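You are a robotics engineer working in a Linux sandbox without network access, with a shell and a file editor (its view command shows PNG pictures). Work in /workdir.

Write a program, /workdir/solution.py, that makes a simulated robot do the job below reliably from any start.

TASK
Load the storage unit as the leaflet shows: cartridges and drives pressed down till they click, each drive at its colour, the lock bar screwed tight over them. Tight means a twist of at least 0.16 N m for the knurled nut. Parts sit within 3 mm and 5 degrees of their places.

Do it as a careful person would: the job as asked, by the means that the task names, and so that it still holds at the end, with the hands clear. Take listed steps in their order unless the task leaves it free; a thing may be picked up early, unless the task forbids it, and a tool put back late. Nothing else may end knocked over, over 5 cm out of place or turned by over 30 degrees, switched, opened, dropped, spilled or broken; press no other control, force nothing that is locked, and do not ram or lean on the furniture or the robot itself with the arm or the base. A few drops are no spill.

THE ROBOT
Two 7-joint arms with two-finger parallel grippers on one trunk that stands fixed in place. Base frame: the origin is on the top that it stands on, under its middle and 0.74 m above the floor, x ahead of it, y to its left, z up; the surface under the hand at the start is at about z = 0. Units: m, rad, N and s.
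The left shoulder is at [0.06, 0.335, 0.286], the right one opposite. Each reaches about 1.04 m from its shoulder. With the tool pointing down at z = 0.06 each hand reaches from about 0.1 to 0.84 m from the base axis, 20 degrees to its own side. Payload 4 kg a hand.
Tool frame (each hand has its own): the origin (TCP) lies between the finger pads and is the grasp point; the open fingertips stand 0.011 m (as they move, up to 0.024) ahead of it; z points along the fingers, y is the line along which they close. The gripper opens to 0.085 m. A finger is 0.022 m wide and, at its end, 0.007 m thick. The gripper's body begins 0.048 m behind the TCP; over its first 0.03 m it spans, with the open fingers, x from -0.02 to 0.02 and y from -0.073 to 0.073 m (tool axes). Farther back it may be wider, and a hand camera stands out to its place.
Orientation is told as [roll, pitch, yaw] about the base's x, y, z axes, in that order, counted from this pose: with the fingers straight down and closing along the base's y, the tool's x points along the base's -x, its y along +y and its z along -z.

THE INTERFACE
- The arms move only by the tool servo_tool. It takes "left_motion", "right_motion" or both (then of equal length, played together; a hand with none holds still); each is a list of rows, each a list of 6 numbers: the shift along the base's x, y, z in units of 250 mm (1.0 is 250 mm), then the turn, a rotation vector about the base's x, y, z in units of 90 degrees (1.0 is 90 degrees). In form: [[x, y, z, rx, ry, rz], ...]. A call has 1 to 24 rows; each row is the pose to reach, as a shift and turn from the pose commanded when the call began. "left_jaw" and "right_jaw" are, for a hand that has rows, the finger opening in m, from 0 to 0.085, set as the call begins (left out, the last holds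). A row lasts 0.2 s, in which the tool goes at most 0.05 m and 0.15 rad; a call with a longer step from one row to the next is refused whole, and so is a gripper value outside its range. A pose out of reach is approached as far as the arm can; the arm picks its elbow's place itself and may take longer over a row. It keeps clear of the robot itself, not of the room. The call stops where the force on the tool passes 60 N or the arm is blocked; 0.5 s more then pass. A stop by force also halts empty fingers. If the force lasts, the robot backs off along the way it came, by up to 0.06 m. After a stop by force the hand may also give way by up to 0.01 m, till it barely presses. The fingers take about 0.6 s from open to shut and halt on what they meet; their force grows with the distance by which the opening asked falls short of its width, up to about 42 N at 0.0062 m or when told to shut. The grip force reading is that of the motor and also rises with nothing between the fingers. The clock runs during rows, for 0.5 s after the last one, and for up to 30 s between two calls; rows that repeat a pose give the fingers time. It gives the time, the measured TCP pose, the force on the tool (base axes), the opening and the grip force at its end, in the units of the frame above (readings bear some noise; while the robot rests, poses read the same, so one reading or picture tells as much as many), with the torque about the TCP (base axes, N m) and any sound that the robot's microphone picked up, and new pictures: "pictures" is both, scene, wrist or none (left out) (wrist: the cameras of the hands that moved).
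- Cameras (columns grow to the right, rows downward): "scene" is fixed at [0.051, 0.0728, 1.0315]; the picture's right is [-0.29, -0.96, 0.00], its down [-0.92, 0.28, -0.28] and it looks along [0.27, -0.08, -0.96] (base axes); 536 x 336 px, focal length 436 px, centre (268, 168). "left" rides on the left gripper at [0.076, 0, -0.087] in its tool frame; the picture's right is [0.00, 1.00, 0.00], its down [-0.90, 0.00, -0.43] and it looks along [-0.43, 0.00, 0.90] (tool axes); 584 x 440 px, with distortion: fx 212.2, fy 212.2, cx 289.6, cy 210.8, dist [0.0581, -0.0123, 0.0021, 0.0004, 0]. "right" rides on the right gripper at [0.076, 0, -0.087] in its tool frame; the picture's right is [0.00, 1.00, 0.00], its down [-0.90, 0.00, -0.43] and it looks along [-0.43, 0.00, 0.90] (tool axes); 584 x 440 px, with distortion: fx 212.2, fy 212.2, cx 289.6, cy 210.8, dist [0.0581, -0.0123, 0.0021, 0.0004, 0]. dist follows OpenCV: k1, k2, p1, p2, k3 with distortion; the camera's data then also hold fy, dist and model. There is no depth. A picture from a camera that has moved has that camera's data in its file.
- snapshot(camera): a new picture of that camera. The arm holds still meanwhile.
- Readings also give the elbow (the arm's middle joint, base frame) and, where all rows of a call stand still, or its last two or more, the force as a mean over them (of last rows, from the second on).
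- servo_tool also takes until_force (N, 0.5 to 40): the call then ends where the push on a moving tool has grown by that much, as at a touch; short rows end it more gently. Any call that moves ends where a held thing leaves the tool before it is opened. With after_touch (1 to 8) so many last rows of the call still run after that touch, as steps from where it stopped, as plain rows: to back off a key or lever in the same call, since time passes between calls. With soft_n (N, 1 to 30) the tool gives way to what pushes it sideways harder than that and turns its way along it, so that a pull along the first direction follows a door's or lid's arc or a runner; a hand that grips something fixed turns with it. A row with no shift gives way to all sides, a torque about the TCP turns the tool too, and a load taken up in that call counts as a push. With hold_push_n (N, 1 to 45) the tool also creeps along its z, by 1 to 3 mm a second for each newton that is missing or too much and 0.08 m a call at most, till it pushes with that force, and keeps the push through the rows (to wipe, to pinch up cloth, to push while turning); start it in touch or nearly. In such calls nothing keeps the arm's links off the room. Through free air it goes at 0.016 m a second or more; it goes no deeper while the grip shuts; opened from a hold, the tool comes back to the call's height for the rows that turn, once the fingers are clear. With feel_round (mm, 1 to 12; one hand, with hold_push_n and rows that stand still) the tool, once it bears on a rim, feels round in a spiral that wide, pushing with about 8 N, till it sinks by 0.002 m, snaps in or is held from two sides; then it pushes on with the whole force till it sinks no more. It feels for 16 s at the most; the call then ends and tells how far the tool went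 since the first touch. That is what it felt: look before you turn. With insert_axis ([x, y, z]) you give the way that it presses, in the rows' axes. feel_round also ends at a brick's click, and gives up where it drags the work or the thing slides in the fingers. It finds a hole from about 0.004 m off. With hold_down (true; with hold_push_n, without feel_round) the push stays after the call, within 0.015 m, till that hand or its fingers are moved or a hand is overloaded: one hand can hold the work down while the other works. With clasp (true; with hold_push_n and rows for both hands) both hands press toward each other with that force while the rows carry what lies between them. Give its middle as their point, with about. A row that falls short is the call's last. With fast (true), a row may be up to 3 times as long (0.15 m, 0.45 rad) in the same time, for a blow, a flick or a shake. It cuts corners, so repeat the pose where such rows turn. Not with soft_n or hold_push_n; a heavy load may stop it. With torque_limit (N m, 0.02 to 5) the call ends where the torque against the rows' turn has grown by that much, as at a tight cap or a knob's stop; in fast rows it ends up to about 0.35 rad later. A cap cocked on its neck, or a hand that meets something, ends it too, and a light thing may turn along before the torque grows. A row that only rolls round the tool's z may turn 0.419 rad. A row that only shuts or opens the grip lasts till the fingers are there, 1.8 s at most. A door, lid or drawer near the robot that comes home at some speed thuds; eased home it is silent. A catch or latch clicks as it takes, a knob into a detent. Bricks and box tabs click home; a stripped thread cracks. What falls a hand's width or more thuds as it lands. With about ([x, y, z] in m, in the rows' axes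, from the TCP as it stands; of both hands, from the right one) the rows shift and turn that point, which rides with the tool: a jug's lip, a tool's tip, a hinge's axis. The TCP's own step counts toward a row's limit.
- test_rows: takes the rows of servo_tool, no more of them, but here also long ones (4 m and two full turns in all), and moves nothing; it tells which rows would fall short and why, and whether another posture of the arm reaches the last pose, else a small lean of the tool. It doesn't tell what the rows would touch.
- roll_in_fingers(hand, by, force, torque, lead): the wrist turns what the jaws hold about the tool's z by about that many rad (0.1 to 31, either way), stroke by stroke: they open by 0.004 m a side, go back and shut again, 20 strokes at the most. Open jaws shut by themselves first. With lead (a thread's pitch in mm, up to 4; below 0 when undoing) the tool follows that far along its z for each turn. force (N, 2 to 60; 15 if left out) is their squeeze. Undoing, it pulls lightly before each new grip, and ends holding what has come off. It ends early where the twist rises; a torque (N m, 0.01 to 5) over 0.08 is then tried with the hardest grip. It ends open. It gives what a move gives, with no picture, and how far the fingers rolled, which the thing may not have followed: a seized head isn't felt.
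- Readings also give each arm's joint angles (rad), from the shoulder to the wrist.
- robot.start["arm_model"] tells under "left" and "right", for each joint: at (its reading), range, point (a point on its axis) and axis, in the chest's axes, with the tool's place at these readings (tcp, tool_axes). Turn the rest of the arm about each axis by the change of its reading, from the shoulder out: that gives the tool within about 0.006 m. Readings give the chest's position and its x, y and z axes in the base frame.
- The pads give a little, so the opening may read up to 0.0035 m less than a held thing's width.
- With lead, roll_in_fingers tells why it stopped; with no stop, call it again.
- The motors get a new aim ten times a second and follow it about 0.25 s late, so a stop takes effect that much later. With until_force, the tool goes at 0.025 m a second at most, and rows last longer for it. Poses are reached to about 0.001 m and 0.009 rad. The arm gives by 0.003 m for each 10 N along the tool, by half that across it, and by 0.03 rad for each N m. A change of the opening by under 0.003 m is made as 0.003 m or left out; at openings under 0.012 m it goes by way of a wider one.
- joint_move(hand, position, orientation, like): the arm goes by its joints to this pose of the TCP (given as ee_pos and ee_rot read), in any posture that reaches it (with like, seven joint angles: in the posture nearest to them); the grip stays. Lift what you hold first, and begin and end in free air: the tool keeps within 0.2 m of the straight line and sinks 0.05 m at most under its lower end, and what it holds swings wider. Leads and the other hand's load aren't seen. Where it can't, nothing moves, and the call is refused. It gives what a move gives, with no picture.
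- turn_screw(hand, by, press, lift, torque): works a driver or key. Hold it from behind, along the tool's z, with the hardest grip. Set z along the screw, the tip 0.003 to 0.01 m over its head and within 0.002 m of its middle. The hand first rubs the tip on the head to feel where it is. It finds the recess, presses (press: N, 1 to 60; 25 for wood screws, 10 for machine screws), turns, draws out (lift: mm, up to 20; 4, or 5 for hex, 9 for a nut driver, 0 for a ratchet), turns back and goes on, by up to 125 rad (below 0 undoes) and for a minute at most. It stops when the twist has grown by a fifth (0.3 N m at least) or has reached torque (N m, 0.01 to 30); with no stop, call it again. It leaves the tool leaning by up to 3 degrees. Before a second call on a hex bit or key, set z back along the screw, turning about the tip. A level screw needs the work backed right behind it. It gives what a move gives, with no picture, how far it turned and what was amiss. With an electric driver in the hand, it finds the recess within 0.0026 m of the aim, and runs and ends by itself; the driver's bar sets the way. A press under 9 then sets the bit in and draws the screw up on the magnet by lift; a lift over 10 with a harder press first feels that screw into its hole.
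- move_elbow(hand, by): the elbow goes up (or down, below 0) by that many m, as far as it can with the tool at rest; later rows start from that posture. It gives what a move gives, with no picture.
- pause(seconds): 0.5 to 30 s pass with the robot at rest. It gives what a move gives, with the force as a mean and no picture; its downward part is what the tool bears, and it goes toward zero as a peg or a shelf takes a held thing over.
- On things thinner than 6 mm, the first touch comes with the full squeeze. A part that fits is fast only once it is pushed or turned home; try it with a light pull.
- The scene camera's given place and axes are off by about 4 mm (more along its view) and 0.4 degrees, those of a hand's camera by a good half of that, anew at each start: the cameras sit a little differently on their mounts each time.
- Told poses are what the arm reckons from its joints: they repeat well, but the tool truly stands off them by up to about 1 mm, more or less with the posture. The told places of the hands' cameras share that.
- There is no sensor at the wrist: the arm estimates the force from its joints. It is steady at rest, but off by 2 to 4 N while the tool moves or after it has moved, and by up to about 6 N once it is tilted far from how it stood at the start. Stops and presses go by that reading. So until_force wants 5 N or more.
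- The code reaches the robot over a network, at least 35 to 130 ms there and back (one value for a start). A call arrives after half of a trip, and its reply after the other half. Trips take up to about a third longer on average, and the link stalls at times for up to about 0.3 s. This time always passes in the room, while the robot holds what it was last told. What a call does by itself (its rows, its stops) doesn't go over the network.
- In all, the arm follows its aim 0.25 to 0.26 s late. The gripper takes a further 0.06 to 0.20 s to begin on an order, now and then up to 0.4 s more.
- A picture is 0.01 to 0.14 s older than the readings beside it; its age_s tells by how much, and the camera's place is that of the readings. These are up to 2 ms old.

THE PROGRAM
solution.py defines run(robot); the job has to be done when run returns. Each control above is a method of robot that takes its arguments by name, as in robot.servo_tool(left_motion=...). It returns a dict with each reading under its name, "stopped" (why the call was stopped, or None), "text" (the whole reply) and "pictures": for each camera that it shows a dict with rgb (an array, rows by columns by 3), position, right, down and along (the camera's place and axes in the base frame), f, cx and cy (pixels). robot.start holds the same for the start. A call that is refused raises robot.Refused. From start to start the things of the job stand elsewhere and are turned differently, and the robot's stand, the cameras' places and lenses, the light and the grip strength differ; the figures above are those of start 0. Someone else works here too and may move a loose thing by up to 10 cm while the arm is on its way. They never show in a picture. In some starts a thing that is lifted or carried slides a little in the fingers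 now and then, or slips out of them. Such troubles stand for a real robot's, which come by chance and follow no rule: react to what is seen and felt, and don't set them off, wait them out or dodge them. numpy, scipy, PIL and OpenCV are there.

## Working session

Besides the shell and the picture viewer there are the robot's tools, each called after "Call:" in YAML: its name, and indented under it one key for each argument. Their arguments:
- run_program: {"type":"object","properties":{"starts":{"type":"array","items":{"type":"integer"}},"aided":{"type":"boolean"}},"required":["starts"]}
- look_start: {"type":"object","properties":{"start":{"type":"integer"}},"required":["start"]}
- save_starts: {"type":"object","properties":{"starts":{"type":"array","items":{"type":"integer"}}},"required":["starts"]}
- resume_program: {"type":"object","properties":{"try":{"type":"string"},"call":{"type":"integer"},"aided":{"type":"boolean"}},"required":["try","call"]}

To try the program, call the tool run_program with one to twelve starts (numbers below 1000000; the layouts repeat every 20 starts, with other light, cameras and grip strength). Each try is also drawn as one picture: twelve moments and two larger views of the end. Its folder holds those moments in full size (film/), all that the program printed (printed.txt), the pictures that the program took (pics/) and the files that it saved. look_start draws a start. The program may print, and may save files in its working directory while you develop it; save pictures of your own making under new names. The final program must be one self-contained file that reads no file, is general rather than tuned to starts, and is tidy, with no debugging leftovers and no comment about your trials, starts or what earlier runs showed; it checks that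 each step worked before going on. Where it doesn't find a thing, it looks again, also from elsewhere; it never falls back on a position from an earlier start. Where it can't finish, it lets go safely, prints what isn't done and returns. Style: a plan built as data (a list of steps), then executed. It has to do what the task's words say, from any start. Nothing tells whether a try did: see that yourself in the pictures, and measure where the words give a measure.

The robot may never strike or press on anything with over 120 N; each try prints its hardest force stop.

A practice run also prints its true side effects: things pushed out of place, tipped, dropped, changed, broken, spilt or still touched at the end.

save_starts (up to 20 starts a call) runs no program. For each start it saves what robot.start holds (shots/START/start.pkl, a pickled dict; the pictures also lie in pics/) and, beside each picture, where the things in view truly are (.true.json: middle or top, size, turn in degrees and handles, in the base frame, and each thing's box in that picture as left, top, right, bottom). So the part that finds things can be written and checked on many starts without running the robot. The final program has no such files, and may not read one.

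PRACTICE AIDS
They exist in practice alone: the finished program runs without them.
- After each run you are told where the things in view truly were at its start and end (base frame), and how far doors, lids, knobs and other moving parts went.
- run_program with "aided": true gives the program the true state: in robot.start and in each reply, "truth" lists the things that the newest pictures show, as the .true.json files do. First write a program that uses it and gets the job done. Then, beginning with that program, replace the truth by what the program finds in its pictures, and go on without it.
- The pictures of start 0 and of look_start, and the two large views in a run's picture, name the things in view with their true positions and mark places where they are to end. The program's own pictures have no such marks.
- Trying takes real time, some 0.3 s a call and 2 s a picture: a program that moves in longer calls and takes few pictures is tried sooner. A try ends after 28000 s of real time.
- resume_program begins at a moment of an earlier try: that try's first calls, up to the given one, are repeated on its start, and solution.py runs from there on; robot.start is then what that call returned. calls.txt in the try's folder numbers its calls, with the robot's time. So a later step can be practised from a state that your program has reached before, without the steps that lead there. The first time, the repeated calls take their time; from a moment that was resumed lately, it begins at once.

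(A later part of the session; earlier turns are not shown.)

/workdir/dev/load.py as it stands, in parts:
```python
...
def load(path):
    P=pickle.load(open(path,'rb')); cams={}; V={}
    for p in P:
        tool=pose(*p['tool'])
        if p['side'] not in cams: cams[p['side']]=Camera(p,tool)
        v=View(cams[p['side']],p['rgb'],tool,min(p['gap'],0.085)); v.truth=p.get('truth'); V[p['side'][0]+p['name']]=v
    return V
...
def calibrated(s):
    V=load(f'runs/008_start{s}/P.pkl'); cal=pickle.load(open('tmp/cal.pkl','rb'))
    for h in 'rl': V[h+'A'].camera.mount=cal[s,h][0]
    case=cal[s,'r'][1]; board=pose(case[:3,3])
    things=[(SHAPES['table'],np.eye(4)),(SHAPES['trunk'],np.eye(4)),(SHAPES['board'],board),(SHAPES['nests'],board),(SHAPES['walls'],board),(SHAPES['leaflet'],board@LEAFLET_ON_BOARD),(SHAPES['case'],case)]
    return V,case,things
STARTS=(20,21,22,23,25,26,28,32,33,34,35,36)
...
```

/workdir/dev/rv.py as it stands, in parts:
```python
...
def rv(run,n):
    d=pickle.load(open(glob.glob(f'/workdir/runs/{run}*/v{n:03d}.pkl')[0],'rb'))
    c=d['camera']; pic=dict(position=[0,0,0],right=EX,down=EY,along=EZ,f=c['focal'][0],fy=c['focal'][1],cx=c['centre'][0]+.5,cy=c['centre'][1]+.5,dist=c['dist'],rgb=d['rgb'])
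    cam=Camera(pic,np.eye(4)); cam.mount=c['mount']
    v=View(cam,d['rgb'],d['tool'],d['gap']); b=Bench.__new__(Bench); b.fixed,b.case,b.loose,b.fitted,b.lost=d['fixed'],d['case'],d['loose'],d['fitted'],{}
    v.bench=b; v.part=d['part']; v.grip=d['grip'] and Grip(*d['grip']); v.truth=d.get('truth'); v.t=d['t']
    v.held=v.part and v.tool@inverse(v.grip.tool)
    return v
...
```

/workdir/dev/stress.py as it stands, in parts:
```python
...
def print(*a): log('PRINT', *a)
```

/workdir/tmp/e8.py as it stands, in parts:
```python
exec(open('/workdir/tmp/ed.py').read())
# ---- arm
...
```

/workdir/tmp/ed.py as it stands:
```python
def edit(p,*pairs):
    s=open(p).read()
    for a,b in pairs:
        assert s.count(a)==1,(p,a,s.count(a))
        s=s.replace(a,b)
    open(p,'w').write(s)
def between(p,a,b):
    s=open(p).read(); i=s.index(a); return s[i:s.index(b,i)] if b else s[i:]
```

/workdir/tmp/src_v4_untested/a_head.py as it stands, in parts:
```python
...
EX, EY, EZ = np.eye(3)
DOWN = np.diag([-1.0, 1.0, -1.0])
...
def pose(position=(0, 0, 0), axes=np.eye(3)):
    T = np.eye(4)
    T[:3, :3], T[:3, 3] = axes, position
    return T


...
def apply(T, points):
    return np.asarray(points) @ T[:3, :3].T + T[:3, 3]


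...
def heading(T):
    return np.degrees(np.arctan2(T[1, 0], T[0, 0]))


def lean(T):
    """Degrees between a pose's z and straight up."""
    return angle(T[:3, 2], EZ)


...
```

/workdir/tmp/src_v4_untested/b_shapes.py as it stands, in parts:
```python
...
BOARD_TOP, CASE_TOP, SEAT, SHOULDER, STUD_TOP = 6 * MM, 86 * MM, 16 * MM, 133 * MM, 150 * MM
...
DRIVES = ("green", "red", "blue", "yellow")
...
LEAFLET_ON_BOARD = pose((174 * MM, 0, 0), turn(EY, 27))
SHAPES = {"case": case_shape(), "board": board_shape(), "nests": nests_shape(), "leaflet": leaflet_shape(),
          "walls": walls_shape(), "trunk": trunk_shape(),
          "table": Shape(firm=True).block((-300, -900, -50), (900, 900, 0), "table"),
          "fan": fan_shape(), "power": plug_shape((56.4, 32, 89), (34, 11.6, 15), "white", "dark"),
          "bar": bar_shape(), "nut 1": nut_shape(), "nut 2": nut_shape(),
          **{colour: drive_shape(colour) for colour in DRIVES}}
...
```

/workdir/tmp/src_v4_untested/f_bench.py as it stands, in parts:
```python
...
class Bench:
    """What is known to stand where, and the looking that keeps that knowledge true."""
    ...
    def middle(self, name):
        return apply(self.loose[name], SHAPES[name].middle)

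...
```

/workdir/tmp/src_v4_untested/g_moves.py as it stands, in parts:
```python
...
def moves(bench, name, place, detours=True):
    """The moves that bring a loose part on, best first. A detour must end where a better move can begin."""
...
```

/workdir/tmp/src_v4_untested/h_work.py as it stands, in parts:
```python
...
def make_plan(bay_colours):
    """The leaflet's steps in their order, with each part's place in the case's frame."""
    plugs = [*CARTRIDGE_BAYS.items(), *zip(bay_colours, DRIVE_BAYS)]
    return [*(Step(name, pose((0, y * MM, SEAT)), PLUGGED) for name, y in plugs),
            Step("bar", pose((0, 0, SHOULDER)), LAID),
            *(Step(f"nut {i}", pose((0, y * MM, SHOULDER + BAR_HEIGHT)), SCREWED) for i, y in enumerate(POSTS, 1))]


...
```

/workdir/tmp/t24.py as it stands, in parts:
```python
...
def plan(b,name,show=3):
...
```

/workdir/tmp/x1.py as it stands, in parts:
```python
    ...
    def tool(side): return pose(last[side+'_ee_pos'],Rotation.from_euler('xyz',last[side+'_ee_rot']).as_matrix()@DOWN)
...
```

```bash
cd /workdir; cp -r src tmp/src_v4_untested; for f in dev/hooks.py dev/stress.py dev/rv.py dev/load.py dev/mkfallen.py dev/story.py tmp/t24.py tmp/t13.py tmp/t35.py; do echo "#### $f"; cat $f; done
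```

```text
#### dev/hooks.py
import pickle, time, os
_S = {'t': 0, 'n': 0, 'bench': None, 'calls': 0, 'c0': time.process_time()}
def _fmt(v):
    if isinstance(v, (float, np.floating)): return f'{v:.3f}' if abs(v) < 1 else f'{v:.1f}'
    if isinstance(v, (np.ndarray, list, tuple)): return '[' + ' '.join(_fmt(x) for x in v) + ']'
    return str(v)
_F = open('log.txt', 'w')
def log(*a):
    _F.write(f"{_S['t']:.0f}s c{_S['calls']} p{_S['n']} " + ' '.join(_fmt(x) for x in a) + '\n'); _F.flush()
_print = print
def print(*a):
    log('PRINT', *a); _print(f"{_S['t']:.0f}s", *a)
_note = Arm.note
def note(self, reply):
    _S['t'] = reply['t']; _S['calls'] += 1
    st = reply.get('stopped'); _S['truth'] = reply.get('truth')
    if st and 'as much as was asked' not in str(st) and 'rose to the torque' not in str(st): log('STOP', st)
    for k in reply:
        if 'reach' in k: log('SHORT', k, reply[k])
    if reply.get('heard') and reply['heard'] != 'snap': log('HEARD', reply['heard'])
    return _note(self, reply)
Arm.note = note
_init = Bench.__init__
def init(self, robot):
    _init(self, robot); _S['bench'] = self
Bench.__init__ = init
_hinit = Hands.__init__
def hinit(self, bench):
    _hinit(self, bench); _S['hands'] = self
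Hands.__init__ = hinit
_look = Arm.look
def look(self, *a, **k):
    v = _look(self, *a, **k); b = _S['bench']; h = _S['hands']; _S['n'] += 1
    pickle.dump(dict(side=self.side, rgb=v.rgb.astype(np.uint8), tool=v.tool, gap=v.opening, camera={k: x for k, x in vars(self.camera).items() if k != 'rays'},
                     fixed=b.fixed, case=b.case, loose=b.loose, fitted=b.fitted, part=h.part, grip=h.grip and tuple(h.grip), t=_S['t'], truth=_S['truth']), open(f"v{_S['n']:03d}.pkl", 'wb'))
    return v
Arm.look = look
_cf = Arm.can_follow
def can_follow(self, poses):
    r = self.robot.test_rows(**self.rows(poses)); ok = self.side + " hand would fall short" not in r
    if not ok: log('TEST', r['text'])
    return ok
Arm.can_follow = can_follow
_run = run
def run(robot):
    try: _run(robot)
    finally: log('cpu', time.process_time() - _S['c0'])
#### dev/stress.py
# dev only: lets parts fall on purpose to exercise the recovery
_RNG = None; _DROPS = {}
class Skip(Exception): pass
def _true(name):
    t = _S['truth']; t = t['things'] if isinstance(t, dict) else t
    return [(x['centre'], x['tilt']) for x in t or [] if name.split()[0] in x['name']]
_bring = Hands.bring_over
def bring_over(self, goal):
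    name = self.part
    poses = route(SHAPES[name], self.grip, self.arm.tool, goal @ self.grip.tool, self.bench.things())
    direct = np.linalg.norm((goal - self.bench.case)[:2, 3]) < 0.1
    if poses is None or not direct or _DROPS.get(name, 0) >= 1 or _RNG.random() > P_DROP or _S['t'] > T_LAST:
        return _bring(self, goal)
    _DROPS[name] = _DROPS.get(name, 0) + 1
    path = path_through([self.arm.tool, poses[1], poses[2]], 0.02, 0.07)
    k = int(_RNG.integers(2, len(path) + 1))
    for i in range(0, k, 20): self.arm.servo(path[i:min(k, i + 20)])
    if self.holding():
        self.arm.servo((path[k:k + 3] or [self.arm.tool]), jaw=self.grip.width + 0.004)
        self.arm.servo([self.arm.tool] * 3); self.arm.jaw(max(0, self.grip.width - 0.012))
    log('DROP', name, k, len(path), self.arm.tool[:3, 3])
    self.check_hold()
    log('STILL HELD')
    return _bring(self, goal)
Hands.bring_over = bring_over
_look_for = Bench.look_for
def look_for(self, name):
    try: return _look_for(self, name)
    except Trouble: raise Skip
Bench.look_for = look_for
SCREWED = SCREWED._replace(fasten=lambda hands, step: None)
P_DROP, T_LAST, T_END = 0.8, 2000, 2500
def run(robot):
    global _RNG
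    _RNG = np.random.default_rng(int(robot.start['pictures']['scene']['rgb'].astype(int).sum()))
    warnings.filterwarnings("ignore", "Gimbal lock")
    hands = Hands(Bench(robot)); out = []
    for step in make_plan(survey(hands.bench)):
        if _S['t'] > T_END: break
        try: ok = hands.carry_out(step)
        except Skip: ok = False
        out.append(f"{step.part}{'*' * _DROPS.get(step.part, 0)}:{'ok' if ok else 'FAIL'}")
        log('RESULT', out[-1], _true(step.part))
        if not ok:
            hands.let_go()
            if step.part == 'bar' or np.abs((hands.bench.lost.get(step.part, np.zeros(3)) - hands.bench.case[:3, 3])[1]) < 0.13: break
    _print(' '.join(out))
def print(*a): log('PRINT', *a)
#### dev/rv.py
def log(*a): pass
exec(open('/workdir/dev/load.py').read())
def rv(run,n):
    d=pickle.load(open(glob.glob(f'/workdir/runs/{run}*/v{n:03d}.pkl')[0],'rb'))
    c=d['camera']; pic=dict(position=[0,0,0],right=EX,down=EY,along=EZ,f=c['focal'][0],fy=c['focal'][1],cx=c['centre'][0]+.5,cy=c['centre'][1]+.5,dist=c['dist'],rgb=d['rgb'])
    cam=Camera(pic,np.eye(4)); cam.mount=c['mount']
    v=View(cam,d['rgb'],d['tool'],d['gap']); b=Bench.__new__(Bench); b.fixed,b.case,b.loose,b.fitted,b.lost=d['fixed'],d['case'],d['loose'],d['fitted'],{}
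    v.bench=b; v.part=d['part']; v.grip=d['grip'] and Grip(*d['grip']); v.truth=d.get('truth'); v.t=d['t']
    v.held=v.part and v.tool@inverse(v.grip.tool)
    return v
def show(v,sc=2,gamma=0.75,crop=None,extra=None,only=False):
    th=v.bench.things(); items=[(SHAPES[v.part],v.held)] if v.part else []
    if extra is not None: items=extra
    im=overlay(v,items+([] if only else [t for t in th if len(t[0].edges)]),th+items,sc,gamma)[::-1,::-1]
    if crop: x0,y0,x1,y1=crop; im=im[y0*sc:y1*sc,x0*sc:x1*sc]
    return np.ascontiguousarray(im)
def sheet(ims,cols,path='/workdir/tmp/a.png'):
    h=max(i.shape[0] for i in ims); w=max(i.shape[1] for i in ims); ims=[np.pad(i,((0,h-i.shape[0]),(0,w-i.shape[1]),(0,0))) for i in ims]
    ims+=[ims[0]*0]*(-len(ims)%cols); cv2.imwrite(path,np.vstack([np.hstack(ims[i:i+cols]) for i in range(0,len(ims),cols)]))
#### dev/load.py
import pickle,glob,time,sys,os
for f in sorted(glob.glob('/workdir/src/[a-z]_*.py')): exec(compile(open(f).read(),f,'exec'))
np.set_printoptions(precision=3,suppress=True,linewidth=200)
def load(path):
    P=pickle.load(open(path,'rb')); cams={}; V={}
    for p in P:
        tool=pose(*p['tool'])
        if p['side'] not in cams: cams[p['side']]=Camera(p,tool)
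        v=View(cams[p['side']],p['rgb'],tool,min(p['gap'],0.085)); v.truth=p.get('truth'); V[p['side'][0]+p['name']]=v
    return V
def truth(V):
    T={}
    for v in V.values():
        t=v.truth['things'] if isinstance(v.truth,dict) else v.truth
        for n in t: T[(n['name'],tuple(np.round(np.array(n['centre'])/0.02)) if 'nut' in n['name'] else 0)]=n
    return list(T.values())
def overlay(view,items,things=[],sc=2,gamma=0.8):
    im=cv2.resize((255*(np.clip(view.rgb[...,::-1],0,255)/255.)**gamma).astype(np.uint8),None,fx=sc,fy=sc,interpolation=cv2.INTER_CUBIC)
    for shape,T in items:
        pts,_=view.edge_points(shape,T,[t for t in things if t[0] is not shape])
        for a in view.project(pts): cv2.circle(im,tuple(((a+0.5)*sc-0.5).round().astype(int).tolist()),1,(255,0,255),-1)
    return im[::-1,::-1]
def calibrated(s):
    V=load(f'runs/008_start{s}/P.pkl'); cal=pickle.load(open('tmp/cal.pkl','rb'))
    for h in 'rl': V[h+'A'].camera.mount=cal[s,h][0]
    case=cal[s,'r'][1]; board=pose(case[:3,3])
    things=[(SHAPES['table'],np.eye(4)),(SHAPES['trunk'],np.eye(4)),(SHAPES['board'],board),(SHAPES['nests'],board),(SHAPES['walls'],board),(SHAPES['leaflet'],board@LEAFLET_ON_BOARD),(SHAPES['case'],case)]
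    return V,case,things
STARTS=(20,21,22,23,25,26,28,32,33,34,35,36)
def wire(view,things,sc=2,gamma=0.7,col=(255,0,255),im=None):
    if im is None: im=cv2.resize((255*(np.clip(view.rgb[...,::-1],0,255)/255.)**gamma).astype(np.uint8),None,fx=sc,fy=sc,interpolation=cv2.INTER_CUBIC)
    for shape,T in things:
        for low,high in shape.boxes:
            c=np.array(list(itertools.product(*zip(low,high))))
            for i,j in itertools.combinations(range(8),2):
                if (c[i]!=c[j]).sum()==1:
                    p=apply(T,np.linspace(c[i],c[j],20)); loc=apply(inverse(view.eye),p); p=p[(loc[:,2]>0.01)&(np.abs(loc[:,:2]).max(1)<1.7*loc[:,2])]
                    if len(p)>1: cv2.polylines(im,[((view.project(p)+0.5)*sc-0.5).round().astype(np.int32)],False,col,1)
    return im
def topdown(view,z=0.0,x=(-0.1,1.0),y=(-1.0,1.0),res=0.0025):
    X,Y=np.meshgrid(np.arange(x[1],x[0],-res),np.arange(y[1],y[0],-res),indexing='ij')
    P=np.stack([X,Y,X*0+z],-1); loc=apply(inverse(view.eye),P); px=view.camera.project(loc)
    ok=(loc[...,2]>0.01)&(np.abs(loc[...,:2]).max(-1)<1.6*loc[...,2])&(px>0).all(-1)&(px<view.camera.size).all(-1)
    return (np.clip(view.sample(px),0,255)[...,::-1]*ok[...,None]).astype(np.uint8)
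#### dev/mkfallen.py
# collects the searches for fallen parts, with a reference pose from the truth; args: run globs
exec(open('/workdir/dev/rv.py').read())
import re
DB='/workdir/tmp/fallen.pkl'
D=pickle.load(open(DB,'rb')) if os.path.exists(DB) else {}
def truths(v,name): return [t for t in (v.truth['things'] if isinstance(v.truth,dict) else v.truth or []) if name.split()[0] in t['name']]
def reference(V,name,t,things):
    sh=SHAPES[name]; c=np.array(t['centre']); Ps=[]
    for az in range(0,360,10 if t['tilt']>2 and t['tilt']<178 else 360):
        for spin in range(0,1 if sh.round else 180,10):
            R=turn(EZ,az)@turn(EY,t['tilt'])@turn(EZ,spin); Ps.append(pose(c-R@sh.middle,R))
    Ps=np.array(Ps); sc=[]
    for T in Ps:
        s=[]
        for v in V:
            p,tg=v.edge_points(sh,T,[])
            if len(p)>5: _,o,cn=v.edge_offsets(p[::2],tg[::2],3); s+=list((cn>8)*np.exp(-o**2/4))
        sc.append(np.mean(s) if s else 0)
    F=[fit(V,sh,Ps[i],things,FREE*[.25,.25,.25,1,1,1]) for i in np.argsort(sc)[::-1][:25]]
    return max(F,key=lambda f:f[1]-100*max(0,np.linalg.norm(apply(f[0],sh.middle)-c)-0.003)-0.03*max(0,abs(lean(f[0])-t['tilt'])-3))
for pat in sys.argv[1:]:
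  for f in sorted(glob.glob(f'/workdir/runs/{pat}*/log.txt')):
    run=f.split('/')[-2]; prev=0; fallen=None; sets=[]; events=[]
    for l in open(f):
        p=int(l.split()[2][1:]); m=re.search(r'PRINT (.*): (it slipped|the \w+ hand was stopped)',l)
        if m: fallen=m[1]; sets=[]; events.append((fallen,sets))
        m=re.search(r'search (nut \d|\w+) (.*)',l)
        if m and m[1]==fallen and p-prev>=2 and len(sets)<4: sets.append(list(range(prev+1,p+1)))
        m=re.search(r'in place (nut \d|\w+)',l)
        if m and m[1]==fallen and not sets: sets.append(list(range(p-2,p+1)))
        if ' move ' in l or 'RESULT' in l: fallen=None
        prev=p
    for name,sets in events:
        if not sets or (run,sets[0][0]) in D: continue
        V=[rv(run,n) for s in sets[:3] for n in s]; b=V[0].bench; b.fitted.pop(name,None); b.loose.pop(name,None)
        known=[apply(T,s.middle) for s,T in b.things() if s.round]
        ts=[t for v in V for t in truths(v,name) if not SHAPES[name].round or all(np.linalg.norm(k-t['centre'])>0.012 for k in known)]
        if not ts: print(run,name,'no truth'); continue
        T,sup=reference(V,name,ts[0],b.things())
        D[run,sets[0][0]]=dict(name=name,sets=sets,T=T,sup=sup,truth=ts[0])
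        print(run[4:],sets[0][0],name,ts[0]['centre'],ts[0]['tilt'],'|',f'{np.linalg.norm(apply(T,SHAPES[name].middle)-ts[0]["centre"])*1e3:.0f}mm',round(lean(T)),round(sup,2),flush=True)
        pickle.dump(D,open(DB,'wb'))
#### dev/story.py
import sys,glob,re
# prints what happened between a drop and its result; args: run-glob [all]
for f in sorted(glob.glob(f'/workdir/runs/{sys.argv[1]}*/log.txt')):
    buf=[]
    for l in open(f):
        l=l.rstrip()
        if re.search(r' (DROP|PRINT|search|move|STOP|RESULT|TEST|refused|STILL|nudge|push)',l): buf.append(l)
        if ' RESULT' in l:
            if 'FAIL' in l or len(sys.argv)>2:
                print('==',f.split('/')[-2]); last=None; k=0
                i=next((i for i,b in enumerate(buf) if 'DROP' in b),0)
                for b in buf[i:]:
                    key=re.sub(r'^\d+s c\d+ p\d+ ','',b)
                    if key==last: k+=1; continue
                    if k: print(f'   (x{k+1})'); k=0
                    last=key; print(re.sub(r' c\d+','',b)[:150])
            buf=[]
#### tmp/t24.py
exec(open('dev/rv.py').read())
class R: pass
def full(v,start):
    r=R(); r.start=pickle.load(open(f'shots/{start%20}/start.pkl','rb')); b=Bench(r)
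    b.fixed,b.case,b.loose,b.fitted=v.bench.fixed,v.bench.case,dict(v.bench.loose),v.bench.fitted
    return b
def plan(b,name,show=3):
    step=[s for s in make_plan(DRIVES) if s.part==name][0]
    t0=time.time(); n=0; ok=0
    for m in moves(b,name,step.place):
        n+=1
        if m.arm.joints.posture(m.poses,b.room()) is not None:
            T=b.loose[name]; ok+=1
            print(f'{name} {m.arm.side[0]} n{n} direct={m.direct} {m.grip.kind} m{m.grip.merit:.2f} tilt{180-lean(T@m.grip.tool):.0f}/{180-lean(m.goal@m.grip.tool):.0f} yaw{heading(T@m.grip.tool@pose(axes=DOWN)):.0f}/{heading(m.goal@m.grip.tool@pose(axes=DOWN)):.0f} goal {m.goal[:3,3]} lean {lean(m.goal):.0f} {time.time()-t0:.1f}s')
            if ok>=show: return
    if not ok: print(name,'NONE',n,time.time()-t0)
if __name__=='__main__':
    vs=[rv('012_start52',n) for n in (63,64,65)]
    b=full(vs[-1],52)
    print(b.loose.keys(), b.fitted.keys())
    name=[n for n in ('nut 1','nut 2') if n not in b.fitted][0]
    b.search(name,vs,np.array([0.139,0.272,0]),0.1); print(b.middle(name),lean(b.loose[name]))
    plan(b,name)
    V,case,things=calibrated(20); t0=time.time(); c,s=find_case([V['rA']]); print(c[:3,3],case[:3,3],s,time.time()-t0)
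#### tmp/t13.py
def log(*a): pass
exec(open('dev/load.py').read())
ref=pickle.load(open('tmp/ref.pkl','rb'))
class R: pass
for s in (map(int,sys.argv[1].split(',')) if len(sys.argv)>1 else STARTS):
    V,case,things=calibrated(s); r=R(); r.start=pickle.load(open(f'shots/{s-20}/start.pkl','rb'))
    b=Bench(r); b.case=case; board=pose(case[:3,3]*(1,1,0)); b.fixed.update(board=board, nests=board, walls=board, leaflet=board @ LEAFLET_ON_BOARD)
    b.loose={n:T for (k,n),T in ref.items() if k==s}
    for step in make_plan(DRIVES):
        line=f'{s} {step.part}'
        for i in range(4):
            t0=time.time(); n=0; m=None
            for m_ in moves(b,step.part,step.place):
                n+=1
                if m_.arm.joints.posture(m_.poses,b.room()) is not None: m=m_; break
            if m is None: line+=f' NONE({n}) {time.time()-t0:.1f}s'; break
            T=b.loose[step.part]
            line+=f' | {m.arm.side[0]} n{n} {m.grip.kind} m{m.grip.merit:.2f} tilt{180-lean(T@m.grip.tool):.0f}/{180-lean(m.goal@m.grip.tool):.0f} yaw{heading(T@m.grip.tool@pose(axes=DOWN)):.0f}/{heading(m.goal@m.grip.tool@pose(axes=DOWN)):.0f} h{m.poses[2][2,3]:.2f} {time.time()-t0:.1f}s'
            if m.direct: break
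            line+=f' to {((m.goal[:2,3]-case[:2,3])*1e3).round()} lean{lean(m.goal):.0f}'
            b.loose[step.part]=m.goal
        b.loose.pop(step.part); b.fitted[step.part]=step.place
        print(line,flush=True)
#### tmp/t35.py
# survey regression on the logged runs: find_case from the first picture, and the parts from the survey pictures
exec(open('/workdir/dev/rv.py').read())
import re
runs=[f.split('/')[1] for f in sorted(glob.glob('runs/01[2356]*/log.txt'))]; k,m=map(int,sys.argv[1].split('/')); mode=sys.argv[2]
def TR(v): return v.truth['things'] if isinstance(v.truth,dict) else v.truth or []
for run in runs[k::m]:
    L=open(f'runs/{run}/log.txt').read().splitlines(); line=run[4:]; t0=time.time()
    if mode=='case':
        for l in L:
            if 'find_case' in l:
                v=rv(run,int(l.split()[2][1:])); c=[t for t in TR(v) if 'case' in t['name']]
                if not c: continue
                T,s=find_case([v]); line+=f" | {np.linalg.norm(T[:2,3]-c[0]['centre'][:2])*1e3:.0f}mm {s:.2f}"
        print(line,f'{time.time()-t0:.0f}s',flush=True); continue
    P={}
    for l in L:
        mm=re.search(r' p(\d+) search (nut \d|\w+)',l)
        if mm: P.setdefault(mm[2],int(mm[1]))
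    cal=[int(l.split()[2][1:]) for l in L if 'calibrated' in l][-2:]
    b=rv(run,P['power']).bench; b.loose={}; b.arms=[]; z=b.zones()
    for point,names,ns in ((z[0],('power','fan','bar'),range(P['power']-2,P['power']+1)),(z[1],DRIVES,range(P['green']-2,P['green']+1)),(z[2],('nut 1','nut 2'),[n-i for n in cal for i in (2,1,0)])):
        V=[rv(run,n) for n in ns]
        if point is z[2]:
            for v in V: v.camera.mount=rv(run,cal[0]+1 if v is V[0] or v is V[1] or v is V[2] else cal[1]+1).camera.mount*0+[rv(run,n).camera.mount for n in (P['power'],P['green'])][0 if V.index(v)<3 else 1]
        for name in names: b.search(name,V,point,0.4)
        b.refresh(V,names)
        for name in names:
            tr=[t for v in V for t in TR(v) if name.split()[0] in t['name']]
            if name not in b.loose: line+=f' | {name} NONE({len(tr)})'; continue
            d,t=min(((np.linalg.norm(b.middle(name)-t['centre']),t['tilt']) for t in tr),default=(9,0))
            if d>0.003 or abs(t-lean(b.loose[name]))>8: line+=f' | {name} {d*1e3:.0f}mm {lean(b.loose[name]):.0f}/{t}'
    print(line,f'{time.time()-t0:.0f}s',flush=True)
```

```bash
cd /workdir; cat tmp/o1 tmp/o2
```

```text
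start41 126s
start44 155s
start42 72s
start46 192s
start49 71s
```

```bash
cd /workdir; export OMP_NUM_THREADS=1 OPENBLAS_NUM_THREADS=1
python3 - <<'P'
exec(open('/workdir/tmp/ed.py').read())
edit('dev/rv.py',("b.fixed,b.case,b.loose,b.fitted,b.lost=d['fixed'],d['case'],d['loose'],d['fitted'],{}","b.fixed,b.case,b.loose,b.fitted,b.lost=d['fixed'],d['case'],d['loose'],d['fitted'],{}; b.sought=set(); b.failures=Counter()"))
P
cat > dev/plan.py <<'P'
exec(open('/workdir/dev/rv.py').read())
class R: pass
def fresh(start):
    r=R(); r.start=pickle.load(open(f'/workdir/shots/{start%20}/start.pkl','rb')); return Bench(r)
def furnish(b):
    for arm in b.arms: arm.joints.room=[(SHAPES[name], b.fixed[name]) for name in ("walls", "leaflet", "table")]
def full(v,start):
    b=fresh(start)
    b.fixed,b.case,b.loose,b.fitted=v.bench.fixed,v.bench.case,dict(v.bench.loose),dict(v.bench.fitted); furnish(b)
    return b
def describe(b,name,m):
    T=b.loose[name]
    s=f'{m.purpose} {m.arm.side[0]} {m.grip.kind} m{m.grip.merit:.2f} tilt{180-lean(T@m.grip.tool):.0f}/{180-lean(m.goal@m.grip.tool):.0f} yaw{heading(T@m.grip.tool@pose(axes=DOWN)):.0f}/{heading(m.goal@m.grip.tool@pose(axes=DOWN)):.0f}'
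    if m.purpose!='fit': s+=f' to {((apply(m.goal,SHAPES[name].middle)-b.case[:3,3])*1e3).round()} lean{lean(m.goal):.0f}'
    return s
def chain(b,name):
    step=[s for s in make_plan(DRIVES) if s.part==name][0]; line=f'{name} at {((b.middle(name)-b.case[:3,3])*1e3).round()} lean{lean(b.loose[name]):.0f}'
    for i in range(5):
        t0=time.time(); m=next(moves(b,name,step.place),None)
        if m is None: line+=f' | NONE {time.time()-t0:.1f}s'; break
        line+=f' | {describe(b,name,m)} {time.time()-t0:.1f}s'
        if m.purpose=='fit': break
        b.loose[name]=m.goal
        if SHAPES[name].round and lean(m.goal)<40: b.loose[name]=pose(m.goal[:3,3]*(1,1,0)+BOARD_TOP*EZ)
    else: line+=' | LOOP'
    b.loose.pop(name); b.fitted[name]=step.place
    return line
P
cat > tmp/t36.py <<'P'
exec(open('/workdir/dev/plan.py').read())
ref=pickle.load(open('tmp/ref.pkl','rb'))
for s in (map(int,sys.argv[1].split(',')) if len(sys.argv)>1 else STARTS):
    V,case,things=calibrated(s); b=fresh(s); b.case=case; board=pose(case[:3,3]*(1,1,0)); b.fixed.update(board=board, nests=board, walls=board, leaflet=board @ LEAFLET_ON_BOARD); furnish(b)
    b.loose={n:T for (k,n),T in ref.items() if k==s}
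    for step in make_plan(DRIVES): print(s,chain(b,step.part),flush=True)
P
pkill -f t35.py; cat tmp/o1 tmp/o2; timeout 500 python3 tmp/t36.py 20,21,22
```

```text
start41 126s
start44 155s
start47 124s
start42 72s
start46 192s
start49 71s
20 power at [ 103. -256.   22.] lean90 | set down r (1, -45) m2.18 tilt45/45 yaw-83/-90 to [ 100. -380.   58.] lean0 2.6s | fit r (1, 0) m2.23 tilt0/0 yaw-90/-90 0.8s
20 fan at [ 95. -98.  19.] lean90 | set down r (5, -60) m1.40 tilt30/60 yaw-105/-90 to [ 100. -380.   58.] lean0 2.2s | fit r (1, 0) m2.23 tilt0/0 yaw-90/-90 1.2s
20 green at [ -1. 215.  64.] lean0 | fit l (0, 0) m2.21 tilt0/0 yaw90/90 0.7s
20 red at [ -1. 319.  64.] lean0 | fit l (0, 0) m2.29 tilt0/0 yaw90/90 0.7s
20 blue at [ -1. 163.  64.] lean0 | fit l (0, 0) m2.29 tilt0/0 yaw90/90 0.7s
20 yellow at [ -1. 267.  64.] lean0 | fit l (0, 0) m2.21 tilt0/0 yaw90/90 0.9s
20 bar at [ -76. -221.   20.] lean0 | fit r (1, 45) m1.63 tilt45/45 yaw-90/-90 1.9s
20 nut 1 at [-142.  140.   13.] lean0 | fit l (12, 0) m1.69 tilt0/0 yaw90/90 0.5s
20 nut 2 at [-200.  173.    7.] lean0 | fit r (13, 0) m1.69 tilt0/0 yaw-90/-90 0.5s
21 power at [ 102. -293.   22.] lean90 | set down r (1, -60) m2.20 tilt30/60 yaw-109/-90 to [ 100. -380.   58.] lean0 2.0s | fit r (1, 0) m2.23 tilt0/0 yaw-90/-90 0.7s
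21 fan at [  97. -112.   19.] lean90 | set down r (1, -60) m1.64 tilt30/60 yaw-112/-90 to [ 100. -380.   58.] lean0 2.0s | fit r (1, 0) m2.23 tilt0/0 yaw-90/-90 0.8s
21 green at [ -0. 215.  64.] lean0 | fit l (0, 0) m2.21 tilt0/0 yaw90/90 0.6s
21 red at [ -0. 319.  64.] lean0 | fit l (0, 0) m2.29 tilt0/0 yaw90/90 0.7s
21 blue at [ -0. 163.  64.] lean0 | fit l (0, 0) m2.29 tilt0/0 yaw90/90 0.7s
21 yellow at [ -0. 267.  64.] lean0 | fit l (0, 0) m2.21 tilt0/0 yaw90/90 0.7s
21 bar at [ -75. -221.   20.] lean0 | fit r (1, 45) m1.63 tilt45/45 yaw-90/-90 1.9s
21 nut 1 at [-86. 305.  13.] lean0 | fit l (2, 15) m1.50 tilt15/15 yaw15/105 5.8s
21 nut 2 at [-128.  112.   13.] lean0 | fit r (13, 0) m1.69 tilt0/0 yaw-90/-90 0.5s
22 power at [ 105. -276.   22.] lean90 | set down r (1, -45) m2.18 tilt45/45 yaw-108/-90 to [ 100. -380.   58.] lean0 2.3s | fit r (1, 0) m2.23 tilt0/0 yaw-90/-90 0.8s
22 fan at [ 111. -123.   19.] lean90 | set down r (0, 90) m2.38 tilt0/0 yaw-144/-90 to [ 120. -380.   19.] lean90 4.3s | set down r (1, -45) m2.26 tilt45/45 yaw90/30 to [ 120. -380.   58.] lean0 2.0s | fit r (0, 0) m2.23 tilt0/0 yaw-150/-90 0.8s
22 green at [  0. 216.  64.] lean0 | fit l (0, 0) m2.21 tilt0/0 yaw90/90 0.5s
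22 red at [  0. 320.  64.] lean0 | fit l (0, 0) m2.29 tilt0/0 yaw90/90 0.6s
22 blue at [  0. 164.  64.] lean0 | fit l (0, 0) m2.29 tilt0/0 yaw90/90 0.6s
22 yellow at [  0. 268.  64.] lean0 | fit l (0, 0) m2.21 tilt0/0 yaw90/90 0.7s
22 bar at [ -75. -220.   20.] lean0 | fit r (1, 45) m1.63 tilt45/45 yaw-90/-90 1.9s
22 nut 1 at [-122.  -82.   13.] lean0 | fit r (13, 0) m1.69 tilt0/0 yaw-90/-90 0.5s
22 nut 2 at [-130.   60.   13.] lean0 | fit r (13, 0) m1.69 tilt0/0 yaw-90/-90 0.4s
```

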